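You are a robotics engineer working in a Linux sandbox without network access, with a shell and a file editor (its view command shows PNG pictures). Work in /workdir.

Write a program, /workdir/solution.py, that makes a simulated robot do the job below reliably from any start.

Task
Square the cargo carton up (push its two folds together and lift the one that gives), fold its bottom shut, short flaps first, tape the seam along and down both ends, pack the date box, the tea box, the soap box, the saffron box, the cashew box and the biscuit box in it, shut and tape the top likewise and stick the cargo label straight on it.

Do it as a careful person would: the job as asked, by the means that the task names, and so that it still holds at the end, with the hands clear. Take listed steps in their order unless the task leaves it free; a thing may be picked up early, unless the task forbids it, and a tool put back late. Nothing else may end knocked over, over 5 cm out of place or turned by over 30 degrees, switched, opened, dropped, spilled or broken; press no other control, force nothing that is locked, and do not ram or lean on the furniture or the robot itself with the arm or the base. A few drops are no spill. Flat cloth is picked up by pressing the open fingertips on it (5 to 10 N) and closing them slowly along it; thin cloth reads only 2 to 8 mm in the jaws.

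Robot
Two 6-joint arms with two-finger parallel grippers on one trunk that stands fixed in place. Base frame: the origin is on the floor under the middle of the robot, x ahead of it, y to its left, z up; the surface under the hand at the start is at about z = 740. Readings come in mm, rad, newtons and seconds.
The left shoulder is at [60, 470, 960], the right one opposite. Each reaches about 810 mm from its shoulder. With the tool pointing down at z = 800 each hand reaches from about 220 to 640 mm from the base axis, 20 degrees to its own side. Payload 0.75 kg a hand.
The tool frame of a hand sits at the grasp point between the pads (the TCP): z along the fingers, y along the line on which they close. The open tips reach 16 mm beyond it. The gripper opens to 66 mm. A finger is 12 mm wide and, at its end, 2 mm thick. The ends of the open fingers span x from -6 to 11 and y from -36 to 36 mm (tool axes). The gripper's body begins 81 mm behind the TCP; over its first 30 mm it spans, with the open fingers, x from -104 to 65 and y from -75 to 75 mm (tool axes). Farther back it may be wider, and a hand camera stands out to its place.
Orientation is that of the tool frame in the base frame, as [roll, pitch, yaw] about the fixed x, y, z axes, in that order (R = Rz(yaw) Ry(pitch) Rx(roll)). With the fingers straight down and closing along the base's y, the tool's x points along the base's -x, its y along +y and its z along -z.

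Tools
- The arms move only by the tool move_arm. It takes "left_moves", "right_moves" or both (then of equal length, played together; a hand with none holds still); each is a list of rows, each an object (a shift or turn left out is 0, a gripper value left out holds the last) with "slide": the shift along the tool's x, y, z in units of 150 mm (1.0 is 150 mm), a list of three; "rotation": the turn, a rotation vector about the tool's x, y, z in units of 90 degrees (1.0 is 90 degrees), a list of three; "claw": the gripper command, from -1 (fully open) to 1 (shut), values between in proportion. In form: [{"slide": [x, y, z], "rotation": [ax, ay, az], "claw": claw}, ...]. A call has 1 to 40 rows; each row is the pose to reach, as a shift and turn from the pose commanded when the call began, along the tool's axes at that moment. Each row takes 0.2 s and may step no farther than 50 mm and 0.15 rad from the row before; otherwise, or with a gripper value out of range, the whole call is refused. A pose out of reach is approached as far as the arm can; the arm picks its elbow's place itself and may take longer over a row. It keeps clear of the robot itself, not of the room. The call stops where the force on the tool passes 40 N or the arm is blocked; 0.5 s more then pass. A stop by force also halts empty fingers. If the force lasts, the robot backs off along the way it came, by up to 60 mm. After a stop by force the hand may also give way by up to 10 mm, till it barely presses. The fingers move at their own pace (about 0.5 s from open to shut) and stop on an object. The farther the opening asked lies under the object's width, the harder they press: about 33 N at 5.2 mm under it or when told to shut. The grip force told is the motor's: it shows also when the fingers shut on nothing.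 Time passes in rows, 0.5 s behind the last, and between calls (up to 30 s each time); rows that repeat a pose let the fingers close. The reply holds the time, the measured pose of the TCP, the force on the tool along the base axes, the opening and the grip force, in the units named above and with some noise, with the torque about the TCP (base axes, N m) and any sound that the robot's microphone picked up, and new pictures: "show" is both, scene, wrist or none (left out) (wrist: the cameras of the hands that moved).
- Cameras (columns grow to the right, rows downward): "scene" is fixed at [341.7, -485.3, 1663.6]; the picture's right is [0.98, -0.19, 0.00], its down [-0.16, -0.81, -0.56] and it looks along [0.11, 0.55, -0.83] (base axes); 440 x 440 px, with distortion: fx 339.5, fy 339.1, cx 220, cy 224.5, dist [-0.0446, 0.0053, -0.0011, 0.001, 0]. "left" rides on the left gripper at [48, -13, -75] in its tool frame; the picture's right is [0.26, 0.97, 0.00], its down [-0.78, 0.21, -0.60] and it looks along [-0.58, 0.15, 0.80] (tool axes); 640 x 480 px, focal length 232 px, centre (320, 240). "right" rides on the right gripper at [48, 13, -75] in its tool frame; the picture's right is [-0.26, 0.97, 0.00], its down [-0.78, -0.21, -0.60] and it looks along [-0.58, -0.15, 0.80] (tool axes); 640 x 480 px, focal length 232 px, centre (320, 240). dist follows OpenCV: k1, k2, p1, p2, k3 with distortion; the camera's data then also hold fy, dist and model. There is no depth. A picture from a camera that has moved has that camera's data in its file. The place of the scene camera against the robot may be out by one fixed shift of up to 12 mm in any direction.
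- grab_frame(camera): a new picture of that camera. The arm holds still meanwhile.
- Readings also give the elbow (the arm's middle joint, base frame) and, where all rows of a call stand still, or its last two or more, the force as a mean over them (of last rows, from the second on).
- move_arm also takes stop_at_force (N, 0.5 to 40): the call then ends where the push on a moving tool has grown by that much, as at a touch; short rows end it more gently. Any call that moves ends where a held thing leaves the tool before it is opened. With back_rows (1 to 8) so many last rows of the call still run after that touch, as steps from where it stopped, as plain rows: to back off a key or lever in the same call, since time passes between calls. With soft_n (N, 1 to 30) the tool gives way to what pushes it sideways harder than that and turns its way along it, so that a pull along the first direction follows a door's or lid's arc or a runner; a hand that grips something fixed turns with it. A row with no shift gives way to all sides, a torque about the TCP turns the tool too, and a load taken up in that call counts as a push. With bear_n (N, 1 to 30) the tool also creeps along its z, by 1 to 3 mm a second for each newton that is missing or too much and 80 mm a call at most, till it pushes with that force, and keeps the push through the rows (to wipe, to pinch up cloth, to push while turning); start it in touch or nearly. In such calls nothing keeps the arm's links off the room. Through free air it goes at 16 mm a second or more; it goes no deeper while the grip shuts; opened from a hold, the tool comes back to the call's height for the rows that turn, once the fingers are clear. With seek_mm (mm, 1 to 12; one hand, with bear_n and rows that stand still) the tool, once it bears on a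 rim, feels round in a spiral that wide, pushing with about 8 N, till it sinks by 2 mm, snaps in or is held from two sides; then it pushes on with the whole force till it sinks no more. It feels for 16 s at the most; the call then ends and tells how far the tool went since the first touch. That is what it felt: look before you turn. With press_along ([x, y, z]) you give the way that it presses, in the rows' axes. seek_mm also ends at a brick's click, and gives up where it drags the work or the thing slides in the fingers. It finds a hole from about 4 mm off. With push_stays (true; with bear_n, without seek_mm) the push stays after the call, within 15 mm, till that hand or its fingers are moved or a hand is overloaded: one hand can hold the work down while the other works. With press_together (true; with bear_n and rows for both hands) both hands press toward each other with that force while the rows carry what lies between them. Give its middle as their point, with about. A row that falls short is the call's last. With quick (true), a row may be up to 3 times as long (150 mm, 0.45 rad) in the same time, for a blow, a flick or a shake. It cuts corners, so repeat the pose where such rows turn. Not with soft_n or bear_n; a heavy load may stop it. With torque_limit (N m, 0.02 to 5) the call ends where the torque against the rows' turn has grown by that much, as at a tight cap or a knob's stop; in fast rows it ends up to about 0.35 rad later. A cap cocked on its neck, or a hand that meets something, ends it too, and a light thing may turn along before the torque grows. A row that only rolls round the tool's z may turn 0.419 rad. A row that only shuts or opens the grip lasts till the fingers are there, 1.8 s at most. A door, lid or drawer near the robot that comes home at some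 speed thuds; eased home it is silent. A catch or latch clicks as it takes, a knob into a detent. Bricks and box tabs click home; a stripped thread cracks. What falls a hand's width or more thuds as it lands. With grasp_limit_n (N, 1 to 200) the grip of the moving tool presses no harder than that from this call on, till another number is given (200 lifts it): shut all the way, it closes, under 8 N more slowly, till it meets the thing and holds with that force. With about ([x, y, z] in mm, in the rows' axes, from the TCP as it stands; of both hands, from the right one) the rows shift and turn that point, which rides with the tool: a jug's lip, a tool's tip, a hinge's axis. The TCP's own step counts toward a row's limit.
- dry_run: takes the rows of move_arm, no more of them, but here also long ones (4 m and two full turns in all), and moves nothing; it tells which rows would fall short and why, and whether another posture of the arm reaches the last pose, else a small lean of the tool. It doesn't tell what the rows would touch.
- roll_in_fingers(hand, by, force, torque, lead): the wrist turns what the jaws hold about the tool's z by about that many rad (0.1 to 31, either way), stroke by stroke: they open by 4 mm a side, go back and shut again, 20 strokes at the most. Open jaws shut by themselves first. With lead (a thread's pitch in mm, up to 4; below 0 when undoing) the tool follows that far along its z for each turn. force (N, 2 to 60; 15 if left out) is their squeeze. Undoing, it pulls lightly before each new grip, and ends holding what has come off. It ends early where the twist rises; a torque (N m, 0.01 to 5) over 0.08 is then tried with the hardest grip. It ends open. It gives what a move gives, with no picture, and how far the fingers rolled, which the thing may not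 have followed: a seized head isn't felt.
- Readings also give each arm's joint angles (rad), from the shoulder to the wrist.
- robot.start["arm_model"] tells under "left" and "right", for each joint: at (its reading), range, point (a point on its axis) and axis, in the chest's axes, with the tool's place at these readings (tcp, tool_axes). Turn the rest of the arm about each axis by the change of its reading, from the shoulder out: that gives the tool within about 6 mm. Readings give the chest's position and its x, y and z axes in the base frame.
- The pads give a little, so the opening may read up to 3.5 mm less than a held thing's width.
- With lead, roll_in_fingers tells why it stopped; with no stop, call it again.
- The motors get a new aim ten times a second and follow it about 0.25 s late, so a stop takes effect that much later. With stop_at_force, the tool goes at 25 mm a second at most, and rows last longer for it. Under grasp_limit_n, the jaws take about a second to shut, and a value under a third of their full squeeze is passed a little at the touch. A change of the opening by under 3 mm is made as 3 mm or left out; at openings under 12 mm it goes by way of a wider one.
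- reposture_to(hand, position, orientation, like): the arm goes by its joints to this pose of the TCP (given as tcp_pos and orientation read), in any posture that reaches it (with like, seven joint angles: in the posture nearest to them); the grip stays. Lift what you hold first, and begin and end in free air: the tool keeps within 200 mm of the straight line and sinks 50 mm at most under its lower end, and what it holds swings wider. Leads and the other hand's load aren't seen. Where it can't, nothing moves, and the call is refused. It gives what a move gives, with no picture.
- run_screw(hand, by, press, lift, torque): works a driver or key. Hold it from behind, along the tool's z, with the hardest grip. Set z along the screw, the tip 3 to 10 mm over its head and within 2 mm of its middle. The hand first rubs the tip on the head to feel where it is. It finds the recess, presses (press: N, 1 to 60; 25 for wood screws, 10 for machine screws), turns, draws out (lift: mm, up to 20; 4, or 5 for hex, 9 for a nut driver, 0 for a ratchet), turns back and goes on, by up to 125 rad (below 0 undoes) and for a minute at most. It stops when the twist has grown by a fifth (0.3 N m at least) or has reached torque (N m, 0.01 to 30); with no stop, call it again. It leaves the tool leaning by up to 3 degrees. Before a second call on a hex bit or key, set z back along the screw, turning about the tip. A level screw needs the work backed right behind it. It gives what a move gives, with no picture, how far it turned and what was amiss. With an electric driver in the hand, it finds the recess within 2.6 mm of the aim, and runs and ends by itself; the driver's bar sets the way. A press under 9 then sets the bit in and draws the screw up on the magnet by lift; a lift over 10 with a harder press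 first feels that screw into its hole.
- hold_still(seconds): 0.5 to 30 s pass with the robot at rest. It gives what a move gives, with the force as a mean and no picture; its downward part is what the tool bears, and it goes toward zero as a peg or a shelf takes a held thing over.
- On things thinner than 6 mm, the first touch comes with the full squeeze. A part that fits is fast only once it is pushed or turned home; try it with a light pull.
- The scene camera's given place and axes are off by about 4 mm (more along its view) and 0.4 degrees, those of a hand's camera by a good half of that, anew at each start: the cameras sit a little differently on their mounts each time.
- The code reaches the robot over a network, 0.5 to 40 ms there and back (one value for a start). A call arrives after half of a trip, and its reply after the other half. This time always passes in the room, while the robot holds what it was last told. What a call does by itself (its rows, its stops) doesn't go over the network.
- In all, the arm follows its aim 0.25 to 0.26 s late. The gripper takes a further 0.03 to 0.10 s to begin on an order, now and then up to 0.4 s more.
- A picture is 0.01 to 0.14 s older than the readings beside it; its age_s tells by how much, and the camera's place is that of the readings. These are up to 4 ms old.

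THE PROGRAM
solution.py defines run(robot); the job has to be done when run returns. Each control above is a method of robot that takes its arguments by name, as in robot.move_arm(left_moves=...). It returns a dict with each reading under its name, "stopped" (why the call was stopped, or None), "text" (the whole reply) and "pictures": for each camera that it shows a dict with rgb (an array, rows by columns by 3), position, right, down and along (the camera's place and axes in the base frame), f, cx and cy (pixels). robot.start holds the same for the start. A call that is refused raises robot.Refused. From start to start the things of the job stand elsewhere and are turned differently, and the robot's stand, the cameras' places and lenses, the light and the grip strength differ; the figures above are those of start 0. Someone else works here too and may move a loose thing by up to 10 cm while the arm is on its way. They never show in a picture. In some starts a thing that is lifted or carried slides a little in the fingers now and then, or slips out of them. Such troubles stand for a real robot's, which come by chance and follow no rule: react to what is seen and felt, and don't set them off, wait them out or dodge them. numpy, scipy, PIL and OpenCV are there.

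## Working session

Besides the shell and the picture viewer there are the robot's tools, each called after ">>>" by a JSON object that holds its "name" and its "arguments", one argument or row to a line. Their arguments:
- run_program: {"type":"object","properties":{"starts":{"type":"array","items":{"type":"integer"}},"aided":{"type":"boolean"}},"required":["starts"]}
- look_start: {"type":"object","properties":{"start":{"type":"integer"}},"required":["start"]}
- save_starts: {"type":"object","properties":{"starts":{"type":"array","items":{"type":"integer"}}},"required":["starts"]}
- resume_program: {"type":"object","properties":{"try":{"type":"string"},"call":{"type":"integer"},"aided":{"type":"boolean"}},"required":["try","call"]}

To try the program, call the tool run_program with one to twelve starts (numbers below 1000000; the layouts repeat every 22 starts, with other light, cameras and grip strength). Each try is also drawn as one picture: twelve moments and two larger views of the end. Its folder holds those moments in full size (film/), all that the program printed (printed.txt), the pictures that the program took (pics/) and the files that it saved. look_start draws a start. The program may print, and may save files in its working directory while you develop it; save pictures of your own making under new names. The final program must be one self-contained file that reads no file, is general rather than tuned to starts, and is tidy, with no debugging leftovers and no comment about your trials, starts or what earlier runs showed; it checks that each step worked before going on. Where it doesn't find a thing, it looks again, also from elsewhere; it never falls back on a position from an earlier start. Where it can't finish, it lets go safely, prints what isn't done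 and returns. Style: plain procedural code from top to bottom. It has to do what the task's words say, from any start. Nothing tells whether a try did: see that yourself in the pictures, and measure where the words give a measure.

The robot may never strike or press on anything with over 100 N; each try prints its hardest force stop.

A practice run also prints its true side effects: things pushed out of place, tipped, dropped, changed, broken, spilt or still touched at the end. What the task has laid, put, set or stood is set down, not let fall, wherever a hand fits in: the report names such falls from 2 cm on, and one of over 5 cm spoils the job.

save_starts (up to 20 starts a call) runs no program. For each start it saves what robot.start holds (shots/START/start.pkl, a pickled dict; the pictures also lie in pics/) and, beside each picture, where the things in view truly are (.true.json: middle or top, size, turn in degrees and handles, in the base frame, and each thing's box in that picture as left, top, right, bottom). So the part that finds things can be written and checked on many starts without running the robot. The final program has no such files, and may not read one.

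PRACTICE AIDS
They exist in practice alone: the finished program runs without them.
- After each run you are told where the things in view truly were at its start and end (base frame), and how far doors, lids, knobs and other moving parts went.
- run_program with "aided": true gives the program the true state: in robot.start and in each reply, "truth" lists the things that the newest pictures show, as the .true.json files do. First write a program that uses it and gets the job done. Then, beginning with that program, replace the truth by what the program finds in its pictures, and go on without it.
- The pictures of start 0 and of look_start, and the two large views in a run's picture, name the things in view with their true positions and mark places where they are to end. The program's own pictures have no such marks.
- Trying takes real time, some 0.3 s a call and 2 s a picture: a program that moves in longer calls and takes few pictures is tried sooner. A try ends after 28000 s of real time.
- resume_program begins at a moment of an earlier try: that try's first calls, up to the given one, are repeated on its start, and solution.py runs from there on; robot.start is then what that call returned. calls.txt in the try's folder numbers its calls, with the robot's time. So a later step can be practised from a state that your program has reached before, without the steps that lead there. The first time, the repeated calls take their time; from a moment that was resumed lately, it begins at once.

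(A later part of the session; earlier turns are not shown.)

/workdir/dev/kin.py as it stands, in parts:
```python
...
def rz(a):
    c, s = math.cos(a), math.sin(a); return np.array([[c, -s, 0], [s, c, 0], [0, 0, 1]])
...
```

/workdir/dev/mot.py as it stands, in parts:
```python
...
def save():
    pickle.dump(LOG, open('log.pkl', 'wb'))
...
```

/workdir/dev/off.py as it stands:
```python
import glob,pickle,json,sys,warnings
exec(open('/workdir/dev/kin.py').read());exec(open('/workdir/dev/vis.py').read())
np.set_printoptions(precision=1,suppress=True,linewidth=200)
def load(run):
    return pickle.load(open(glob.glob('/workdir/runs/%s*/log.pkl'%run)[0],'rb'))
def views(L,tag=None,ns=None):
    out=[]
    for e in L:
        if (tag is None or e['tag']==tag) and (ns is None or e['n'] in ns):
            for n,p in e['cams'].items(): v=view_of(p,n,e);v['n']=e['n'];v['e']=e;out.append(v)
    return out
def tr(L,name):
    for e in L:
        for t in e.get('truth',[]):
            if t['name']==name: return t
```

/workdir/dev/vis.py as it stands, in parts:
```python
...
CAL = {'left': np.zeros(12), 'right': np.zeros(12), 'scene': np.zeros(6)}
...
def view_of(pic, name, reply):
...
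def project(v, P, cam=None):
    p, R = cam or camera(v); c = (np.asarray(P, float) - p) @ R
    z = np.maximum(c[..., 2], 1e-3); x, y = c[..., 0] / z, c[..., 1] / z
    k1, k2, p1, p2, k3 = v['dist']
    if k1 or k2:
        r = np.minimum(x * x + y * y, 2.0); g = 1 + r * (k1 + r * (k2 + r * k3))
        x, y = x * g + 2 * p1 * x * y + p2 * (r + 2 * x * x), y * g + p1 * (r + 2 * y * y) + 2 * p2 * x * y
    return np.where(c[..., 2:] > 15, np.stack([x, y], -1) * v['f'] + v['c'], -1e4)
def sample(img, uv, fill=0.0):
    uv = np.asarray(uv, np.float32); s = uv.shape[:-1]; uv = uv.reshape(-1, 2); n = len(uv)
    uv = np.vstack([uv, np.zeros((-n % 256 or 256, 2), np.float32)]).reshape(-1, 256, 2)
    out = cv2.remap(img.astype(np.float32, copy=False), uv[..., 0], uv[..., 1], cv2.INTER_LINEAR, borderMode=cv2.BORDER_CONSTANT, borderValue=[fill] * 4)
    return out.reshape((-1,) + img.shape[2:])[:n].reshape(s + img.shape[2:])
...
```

View /workdir/v.png

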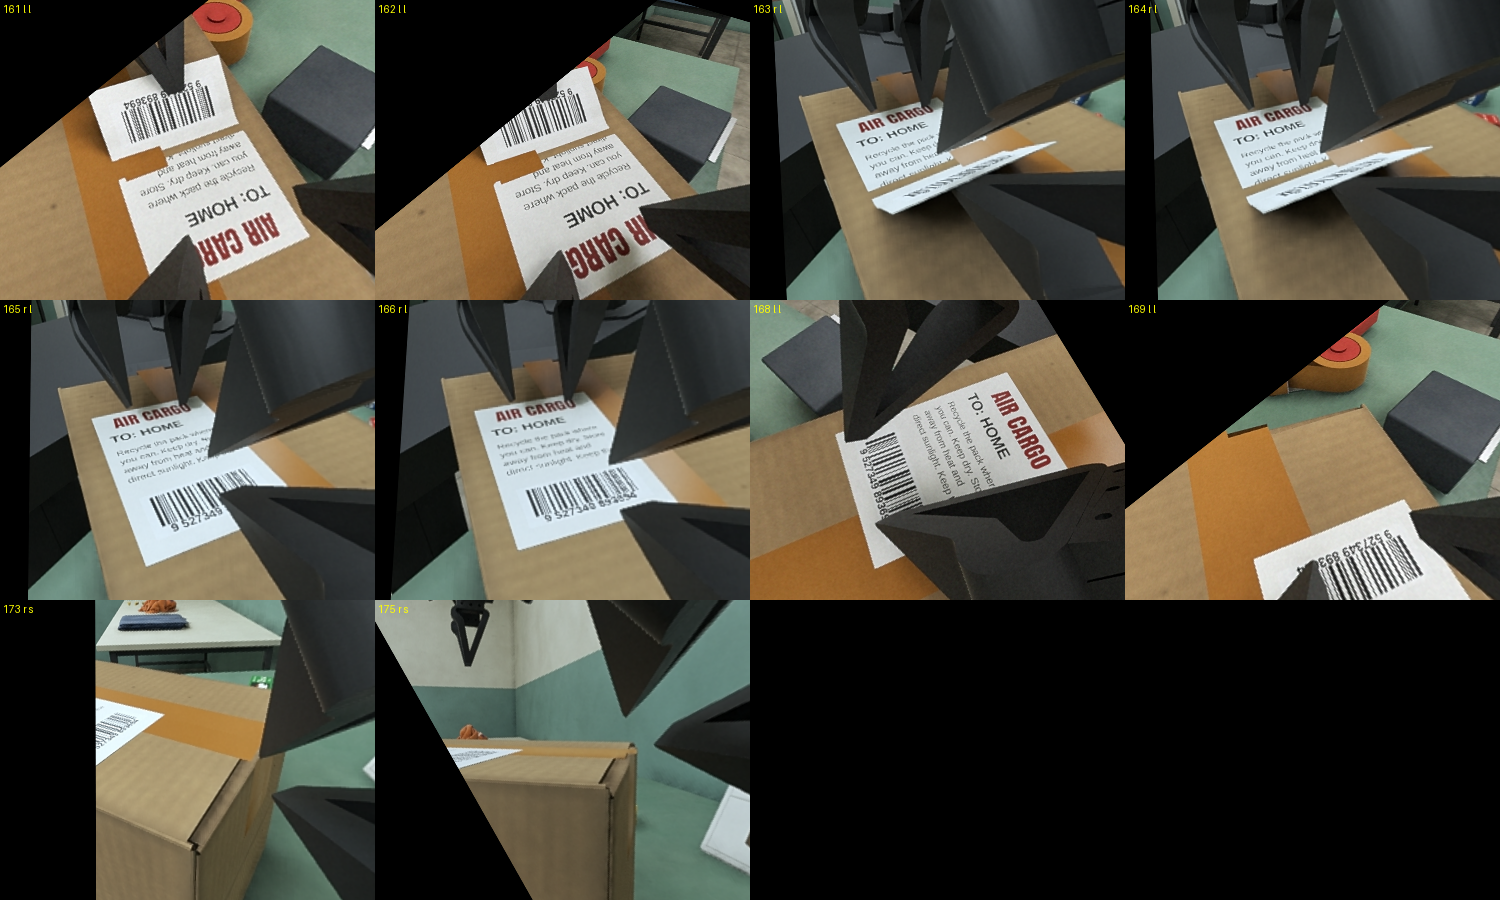

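```bash
cd /workdir
cat dev/e42.py; cat dev/dry.py | head -70; cat > /tmp/a.py <<'E'
exec(open('/workdir/dev/off.py').read())
from PIL import Image, ImageDraw
ims=[]
for s in range(20):
    st=pickle.load(open('shots/%d/start.pkl'%s,'rb')); v=view_of(st['pictures']['scene'],'scene',st)
    gy,gx=np.meshgrid(np.arange(750,-750,-4.),np.arange(1000,150,-4.)); im=Image.fromarray(sample(v['rgb'],project(v,np.stack([gx,gy,gx*0+765],-1))).astype(np.uint8)); d=ImageDraw.Draw(im)
    T={}
    for f in glob.glob('shots/%d/pics/*.true.json'%s):
        x=json.load(open(f)); x=x if isinstance(x,list) else x['things']; T.update({t['name']:t for t in x})
    def rect(c,a,l,w,col): d.polygon([((750-p[1])/4,(1000-p[0])/4) for p in [np.array(c[:2])+rz(a)[:2,:2]@[i*l/2,j*w/2] for i,j in((1,1),(1,-1),(-1,-1),(-1,1))]],outline=col)
    for n,t in T.items():
        if n.endswith('box') or 'label' in n or 'gun' in n or 'leaf' in n: rect(t['centre'],math.radians(t['yaw']),t['size'][0],t['size'][1],(255,255,0))
    rect((383+6,102-85),math.radians(4),274,410,(255,0,0))
    c=T.get('cargo carton'); d.text((2,2),'%d %s %s'%(s,c and c['centre'][:2],c and c['yaw']+90),fill=(255,255,255)); ims.append(im)
w,h=ims[0].size; W=Image.new('RGB',(w*4,h*5))
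for k,i in enumerate(ims): W.paste(i,(k%4*w,k//4*h))
W.save('v.png')
E
python3 /tmp/a.py
```

```text
def run(robot):
    init(robot); quiet(); rng=np.random.default_rng(1)
    try:
        for h in HANDS: CAL[h]=np.zeros(12); resync(h)
        CAL['scene']=np.zeros(6)
        V=[view_of(p,n,robot.start) for n,p in robot.start['pictures'].items()]
        x=guess_flat(V); c=np.r_[x[:2]-rz(x[2])[:2,1]*85,750]
        park={'left':([300,480,1000],tilted(0,0)),'right':([300,-480,1000],tilted(0,0))}
        for h in HANDS: goto(h,*park[h],g=66,free=1)
        r=grab('scene','cal'); V.append(view_of(r['pictures']['scene'],'scene',r)); T={t['name']:t for t in r['truth']}
        for h in HANDS:
            n=0
            while n<10:
                eye=np.array([rng.uniform(200,600),-SIDE[h]*rng.uniform(-50,400),rng.uniform(950,1200)])
                p,R=aim_cam(h,eye,c+np.r_[rng.uniform(-60,60,2),0],rng.uniform(-150,150))
                q=ik(h,p,R)
                if q is None or q[4]<0.35 or q[2]<0.45 or p[2]<900 or np.abs(q[3:]).max()>2.7: continue
                r=goto(h,p,R,show='wrist',tag='cal',free=0.6); n+=1; V.append(view_of(r['pictures'][h],h,r))
            goto(h,*park[h],free=0.6)
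        x,miss=calibrate(V,x); print(x,T['cargo carton'])
        for h in HANDS:
            S['aim'][h]=pose(h)+(np.zeros(3),); S['q'][h]=joints(h)+CAL[h][:6]; print(h,np.degrees(CAL[h][:6]),CAL[h][6:9])
        n=min(('biscuit','cashew','saffron','soap'),key=lambda n: abs(np.linalg.norm(np.array(T[n+' box']['centre'][:2])-[60,470])-400) if n+' box' in T else 999); t=T[n+' box']
        a=(t['yaw']+90)%180-90+180; p,R=box_grasp(n,t['centre'],math.radians(a),0,0); h='left'
        goto(h,p+80*UP,R,free=0.6); line(h,p+30*UP,free=0.6); line(h,p,step=8); grip(h,0,3,grasp_limit_n=14); line(h,p+150*UP,show='wrist',tag='ref'); status(n)
        ROOM['low']=[(np.array([500,0,760.]),np.eye(3),np.array([400,900,30.]))]; ROOM['leaf']=[(np.array([850,0,870.]),np.eye(3),np.array([200,900,135.]))]
        HELD[h]=np.array([[x,0,15,35] for x in (-30,30)]); k=0
        while k<60:
            p=np.array([rng.uniform(250,620),rng.uniform(-120,520),rng.uniform(850,1050)]); R=tilted(rng.uniform(-180,180),rng.uniform(0,85) if k%3==0 else rng.uniform(0,50),rng.uniform(-180,180))
            qs=[q for q in ik_all(h,p,R) if abs(q[4])>0.3 and 0.5<q[2]<2.6 and np.abs(q[3:]).max()<2.7 and (q[4]>0)==(k<45) and clearance(h,q)>30]
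            if not qs: continue
            travel(h,p,R,near=qs[0],show='wrist',tag='ref'); k+=1; status(); print(truth(n+' box'))
    finally: finish()
import runpy,sys,pickle,glob,os,copy
import numpy as np
os.makedirs('/tmp/dry',exist_ok=True); os.chdir('/tmp/dry')
M=runpy.run_path('/workdir/solution.py'); G=M['run'].__globals__
G['command']=lambda h,q,aim: q-G['CAL'][h][:6]
G['DRY']=1; G['quiet']=lambda:None; G['save']=lambda:None
class Ref(Exception): pass
class Fake:
    Refused=Ref
    def __init__(s):
        s.start=pickle.load(open('/workdir/shots/%s/start.pkl'%(sys.argv[1] if len(sys.argv)>1 else 0),'rb')); s.cur=None; s.worst={}
        s.start['truth']=[t for f in glob.glob('/workdir/shots/%s/pics/*.true.json'%(sys.argv[1] if len(sys.argv)>1 else 0)) for t in __import__('json').load(open(f))['things']]
    def ini(s):
        if s.cur is None:
            s.r={k:v for k,v in G['S']['last'].items() if k in('truth',) or k.startswith(('left_','right_','clock'))}
            s.cur={h:G['S']['cmd0'][h] for h in G['HANDS']}; s.q={h:G['joints'](h) for h in G['HANDS']}
    def put(s,h,p,R):
        q=G['ik'](h,p,R,s.q[h])
        if q is None: print('DRY unreachable',h,p); return
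        d=np.abs(q-s.q[h]).max()
        if d>0.45: print('DRY jump',h,np.degrees(s.q[h]).round(),np.degrees(q).round())
        s.q[h]=q; s.r[h+'_tcp_pos']=list(p); s.r[h+'_orientation']=list(G['Rot'].from_matrix(R).as_euler('xyz')); s.r[h+'_joint angles']=list(np.insert(q,2,0))
    def rep(s): return dict(s.r,stopped=None,text='',pictures={})
    def move_arm(s,**k):
        s.ini(); hs=[h for h in G['HANDS'] if h+'_moves' in k]; st={h:s.cur[h] for h in hs}; m={h:9 for h in hs}; arms=999; room={h:(999,'') for h in hs}; far={h:0 for h in hs}
        for i in range(len(k[hs[0]+'_moves'])):
            for h in hs:
                row=k[h+'_moves'][i]; p0,R0=st[h]; pp,RR=s.cur[h]
                p=p0+R0@np.array(row['slide'])*150; R=R0@G['rotvec'](np.array(row['rotation'])*np.pi/2)
                if np.linalg.norm(p-pp)>50 or np.linalg.norm(G['logrot'](RR.T@R))>0.15: print('DRY long row',h,G['S']['n'],np.linalg.norm(p-pp),np.linalg.norm(G['logrot'](RR.T@R)))
                s.put(h,p,R); m[h]=min(m[h],abs(s.q[h][4])); s.cur[h]=(p,R); far[h]=max(far[h],np.linalg.norm(p-R[:,2]*G['HAND']-G['SHOULDER'][h]))
                if 'claw' in row: s.r[h+'_finger_gap']=(1-row['claw'])*33
            B={h:G['balls'](h,s.q[h]+G['CAL'][h][:6],s.r[h+'_finger_gap']) for h in G['HANDS']}
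            for h in G['HELD']:
                p,R=G['fk'](h,s.q[h]+G['CAL'][h][:6]); B[h]=(np.vstack([B[h][0],p+G['HELD'][h][:,:3]@R.T]),np.r_[B[h][1],G['HELD'][h][:,3]])
            (P,r),(Q,t)=B.values(); arms=min(arms,(np.linalg.norm(P[:,None]-Q,axis=2)-r[:,None]-t).min())
            for h in hs:
                ix=np.r_[0:11,25:33]
                for n,bl in G['ROOM'].items(): room[h]=min(room[h],((G['distances'](B[h][0][ix],bl).min(1)-B[h][1][ix]).min(),n))
        for h in hs:
            if '-v' in sys.argv or m[h]<0.15 or arms<15: print('  dry',G['S']['n']+1,h[0],len(k[h+'_moves']),np.degrees(s.q[h]).round().astype(int),'q4 %.0f far %.0f arms %.0f body %.0f %s'%(np.degrees(m[h]),far[h],arms,*room[h]))
        return s.rep()
    def reposture_to(s,hand,position,orientation,like):
        s.ini(); s.q[hand]=np.delete(like,2); s.cur[hand]=(np.array(position),G['rpy'](orientation)); s.put(hand,*s.cur[hand]); print('  dry swing',hand,np.degrees(s.q[hand]).round()); return s.rep()
    def grab_frame(s,camera): s.ini(); return {'pictures':{},'truth':s.r.get('truth',[])}
    def hold_still(s,seconds): s.ini(); return s.rep()
oi=G['init']
def init(*a,**k):
    oi(*a,**k); G['S']['cmd0']=dict(G['S']['cmd'])
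G['init']=init
if 'from_truth' in G:
    oft=G['from_truth']; seen=[]
    def ft(R0,*a,**k):
        if not seen: seen.append(1); return oft(R0,*a,**k)
        G['BOX'].update(R=R0,sk=0.); G['ROOM']['carton']=G['carton_blocks'](G['BOX']['c'],R0,0.,np.radians(G['BOX'].get('up',[0,0,0,0])))
    G['from_truth']=ft
if '-v' not in sys.argv:
    for f in ('status','gs'): G[f]=lambda *a,**k:None
M['run'](Fake())
```

View /workdir/v.png

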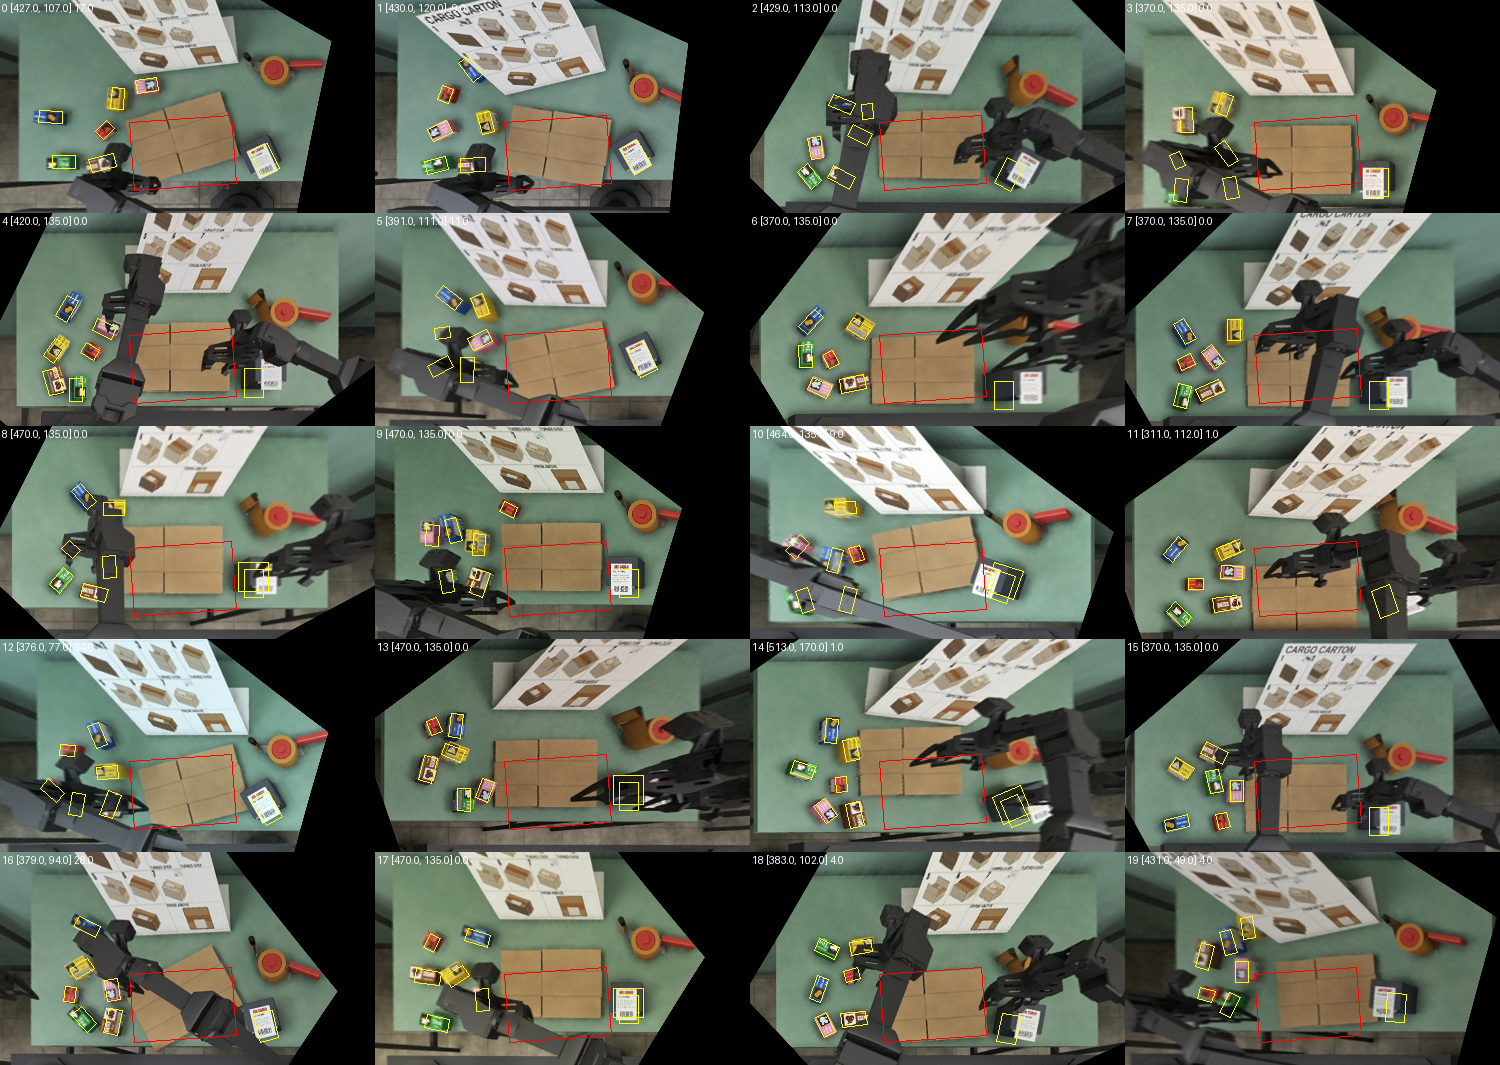

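```bash
cd /workdir; ls runs | tail -14 | tr '\n' ' '; cat > /tmp/a.py <<'E'
exec(open('/workdir/dev/off.py').read())
from PIL import Image
ims=[]
for s in (0,3,9,18):
    L=load('072_start%d/..//072_start%d'%(s,s)) if 0 else pickle.load(open('runs/072_start%d/log.pkl'%s,'rb'))
    V=[v for v in views(L,'cal') if v['name']!='scene']
    for k in (1,12,15): ims.append(cv2.resize(V[k]['rgb'],(480,360)))
Image.fromarray(np.vstack([np.hstack(ims[i:i+3]) for i in range(0,12,3)])).save('v.png')
E
python3 /tmp/a.py; for s in 3 9; do grep -n '!!' runs/072_start$s/out.txt | cut -c1-260 | head -5; done; sed -n 1,14p runs/072_start3/out.txt | cut -c1-200
```

```text
070_start18 071_start18 072_start0 072_start18 072_start3 072_start9 073_start18 074_start18 075_start18 076_start18 077_start18 078_start18 079_start18 080_start18 111:96 ref !! stopped in row 30 (left hand): the held thing left the tool; the commanded pose is now the measured one []
[366.2 135.5  -0. ] {'name': 'cargo carton', 'centre': [370.0, 135.0, 742.0], 'size': [240.0, 101.0, 4.0], 'yaw': -90.0, 'tilt': 0, 'foot_top_z': [740.0, 743.0]}
left [-0.   0.9 -0.7  0.1  1.6  1. ] [1.5 0.5 2.7]
right [ 0.3 -0.1  0.  -0.6  1.2 -2.9] [ 1.4  1.5 -1.7]
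33 biscuit |l [383 344 920] d[-2  0 -2] F[ 1  0 -2] g46 |r [ 296 -483 1000] d[-2  0 -1] F[ 2  0 -1] g66 | fbf0 lbf0 ftf0 ltf0 lw2 (array([370, 135, 742]), -90.0, 0)
34  |l [406 319 880] d[-3  0 -2] F[-2  1 -1] g46 |r [ 296 -483 1000] d[-2  0 -1] F[2 0 0] g66 | fbf0 lbf0 ftf0 ltf0 lw2 (array([370, 135, 742]), -90.0, 0)
{'name': 'biscuit box', 'centre': [411.0, 317.0, 866.0], 'size': [95.0, 48.0, 35.0], 'yaw': 109.0, 'tilt': 2, 'foot_top_z': [846.0, 885.0]}
35  |l [330 145 944] d[ 0 -1  1] F[-3  3 -2] g46 |r [ 296 -483 1000] d[-2  0 -1] F[1 0 1] g66 | bbf0 fbf0 lbf0 btf0 ftf0 ltf0 bw178 lw2 None
{'name': 'biscuit box', 'centre': [328.0, 152.0, 932.0], 'size': [95.0, 48.0, 35.0], 'yaw': -50.0, 'tilt': 16, 'foot_top_z': [901.0, 962.0]}
36  |l [299 128 917] d[ 0  0 -1] F[-2  3 -1] g46 |r [ 296 -483 1000] d[-2  0 -1] F[2 0 1] g66 | bbf0 fbf0 lbf0 rbf-0 ftf0 ltf0 bw178 lw2 None
{'name': 'biscuit box', 'centre': [298.0, 136.0, 906.0], 'size': [95.0, 48.0, 35.0], 'yaw': -77.0, 'tilt': 21, 'foot_top_z': [870.0, 941.0]}
37  |l [489 487 919] d[ 0  1 -1] F[ 4  1 -1] g46 |r [ 296 -483 1000] d[-2  0 -1] F[ 1  0 -1] g66 | lbf0 ftf0 ltf0 lw2 (array([370, 135, 742]), -90.0, 0)
{'name': 'biscuit box', 'centre': [494.0, 491.0, 905.0], 'size': [95.0, 48.0, 35.0], 'yaw': -148.0, 'tilt': 5, 'foot_top_z': [883.0, 927.0]}
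38  |l [353 229 961] d[ 1 -3  0] F[ 2 -2 -1] g46 |r [ 296 -483 1000] d[-2  0 -1] F[0 0 0] g66 | bbf0 fbf0 lbf0 ftf0 ltf0 bw178 lw2 None
{'name': 'biscuit box', 'centre': [360.0, 233.0, 946.0], 'size': [95.0, 48.0, 35.0], 'yaw': -30.0, 'tilt': 21, 'foot_top_z': [911.0, 982.0]}
```

View /workdir/v.png

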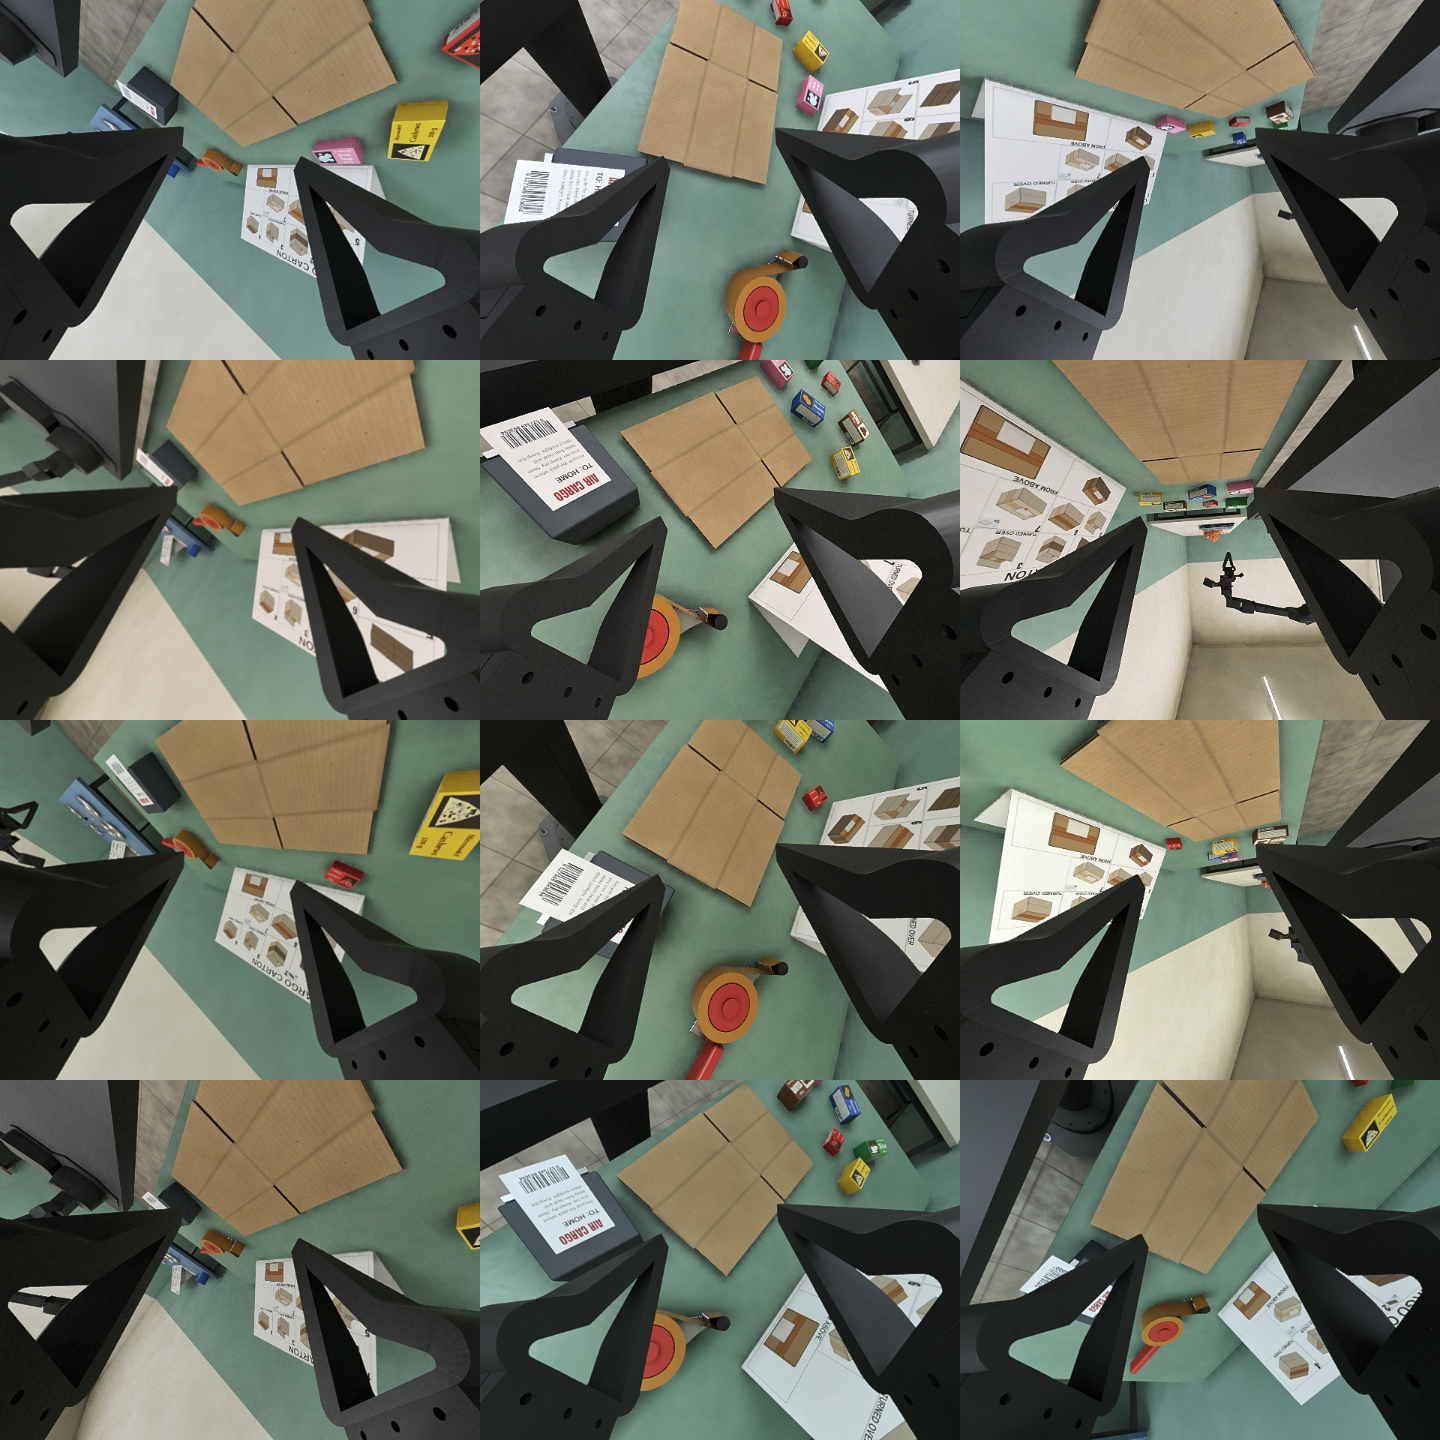

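```bash
cd /workdir; cat > /tmp/a.py <<'E'
exec(open('/workdir/dev/off.py').read())
from PIL import Image, ImageDraw
pts={}
def add(n,v,P):
    u=project(v,P); ok=(u[:,0]>2)&(u[:,1]>2)&(u[:,0]<v['rgb'].shape[1]-3)&(u[:,1]<v['rgb'].shape[0]-3); u=u[ok]
    if len(u): pts.setdefault(n,[]).append(np.c_[sample(v['rg'],u),sample(v['gb'],u),sample(v['lum'],u),sample(v['rgb'],u)])
def things(T,v,off=0):
    for n,t in T.items():
        if n.endswith('box') or n=='cargo label':
            g=np.stack(np.meshgrid(np.linspace(-.4,.4,12),np.linspace(-.4,.4,8),[.5]),-1).reshape(-1,3)*t['size']
            add(n,v,t['centre']+g@rz(math.radians(t['yaw'])).T-off)
    if 'cargo carton' in T:
        t=T['cargo carton']; g=np.stack(np.meshgrid(np.linspace(-100,270,14),np.linspace(-120,120,8),[10]),-1).reshape(-1,3); add('card',v,t['centre']+g@rz(math.radians(t['yaw'])).T-off)
for s in range(20):
    st=pickle.load(open('shots/%d/start.pkl'%s,'rb')); v=view_of(st['pictures']['scene'],'scene',st); T={}
    for t in json.load(open('shots/%d/pics/000_scene.true.json'%s))['things']: T[t['name']]=t
    things({n:t for n,t in T.items() if 'box' in t or n=='cargo carton'},v)
allp=[]
for s in (0,3,9,18):
    L=pickle.load(open('runs/072_start%d/log.pkl'%s,'rb')); CAL.update(L[-1]['cal']); T={}
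    for e in L[:25]: T.update({t['name']:t for t in e.get('truth',[])})
    for v in views(L,'cal'):
        things(T,v); allp.append(np.c_[v['rg'][::9,::9].ravel(),v['gb'][::9,::9].ravel(),v['lum'][::9,::9].ravel(),v['rgb'][::9,::9].reshape(-1,3)])
for r,ns in (('073',range(275,300)),('080',range(160,176))):
    L=load(r)
    for v in views(L,None,ns): allp.append(np.c_[v['rg'][::7,::7].ravel(),v['gb'][::7,::7].ravel(),v['lum'][::7,::7].ravel(),v['rgb'][::7,::7].reshape(-1,3)])
pts['all']=allp
def plot(P,N,title):
    P=P[P[:,2]>45]; im=np.full((N,N,3),20,np.uint8); x=((P[:,0]+1.5)/3.5*N).astype(int); y=((2-P[:,1])/3.5*N).astype(int); ok=(x>=0)&(x<N)&(y>=0)&(y<N)
    for k in np.arange(-1.5,2,.5): im[:,int((k+1.5)/3.5*N)]=70 if k else 140; im[min(N-1,int((2-k)/3.5*N))]=70 if k else 140
    im[y[ok],x[ok]]=np.clip(P[ok,3:]*(230/P[ok,3:].max(1,keepdims=True)),0,255); im=Image.fromarray(im); ImageDraw.Draw(im).text((2,2),title); return im
W=Image.new('RGB',(1400,1050)); k=0
for n,p in pts.items():
    P=np.vstack(p)
    if n=='all': W.paste(plot(P,700,n),(700,350))
    else: W.paste(plot(P,350,n),[(0,0),(350,0),(700,0),(1050,0),(0,350),(350,350),(0,700),(350,700)][k]); k+=1
W.save('v.png')
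E
python3 /tmp/a.py
```

```text
(no output)
```

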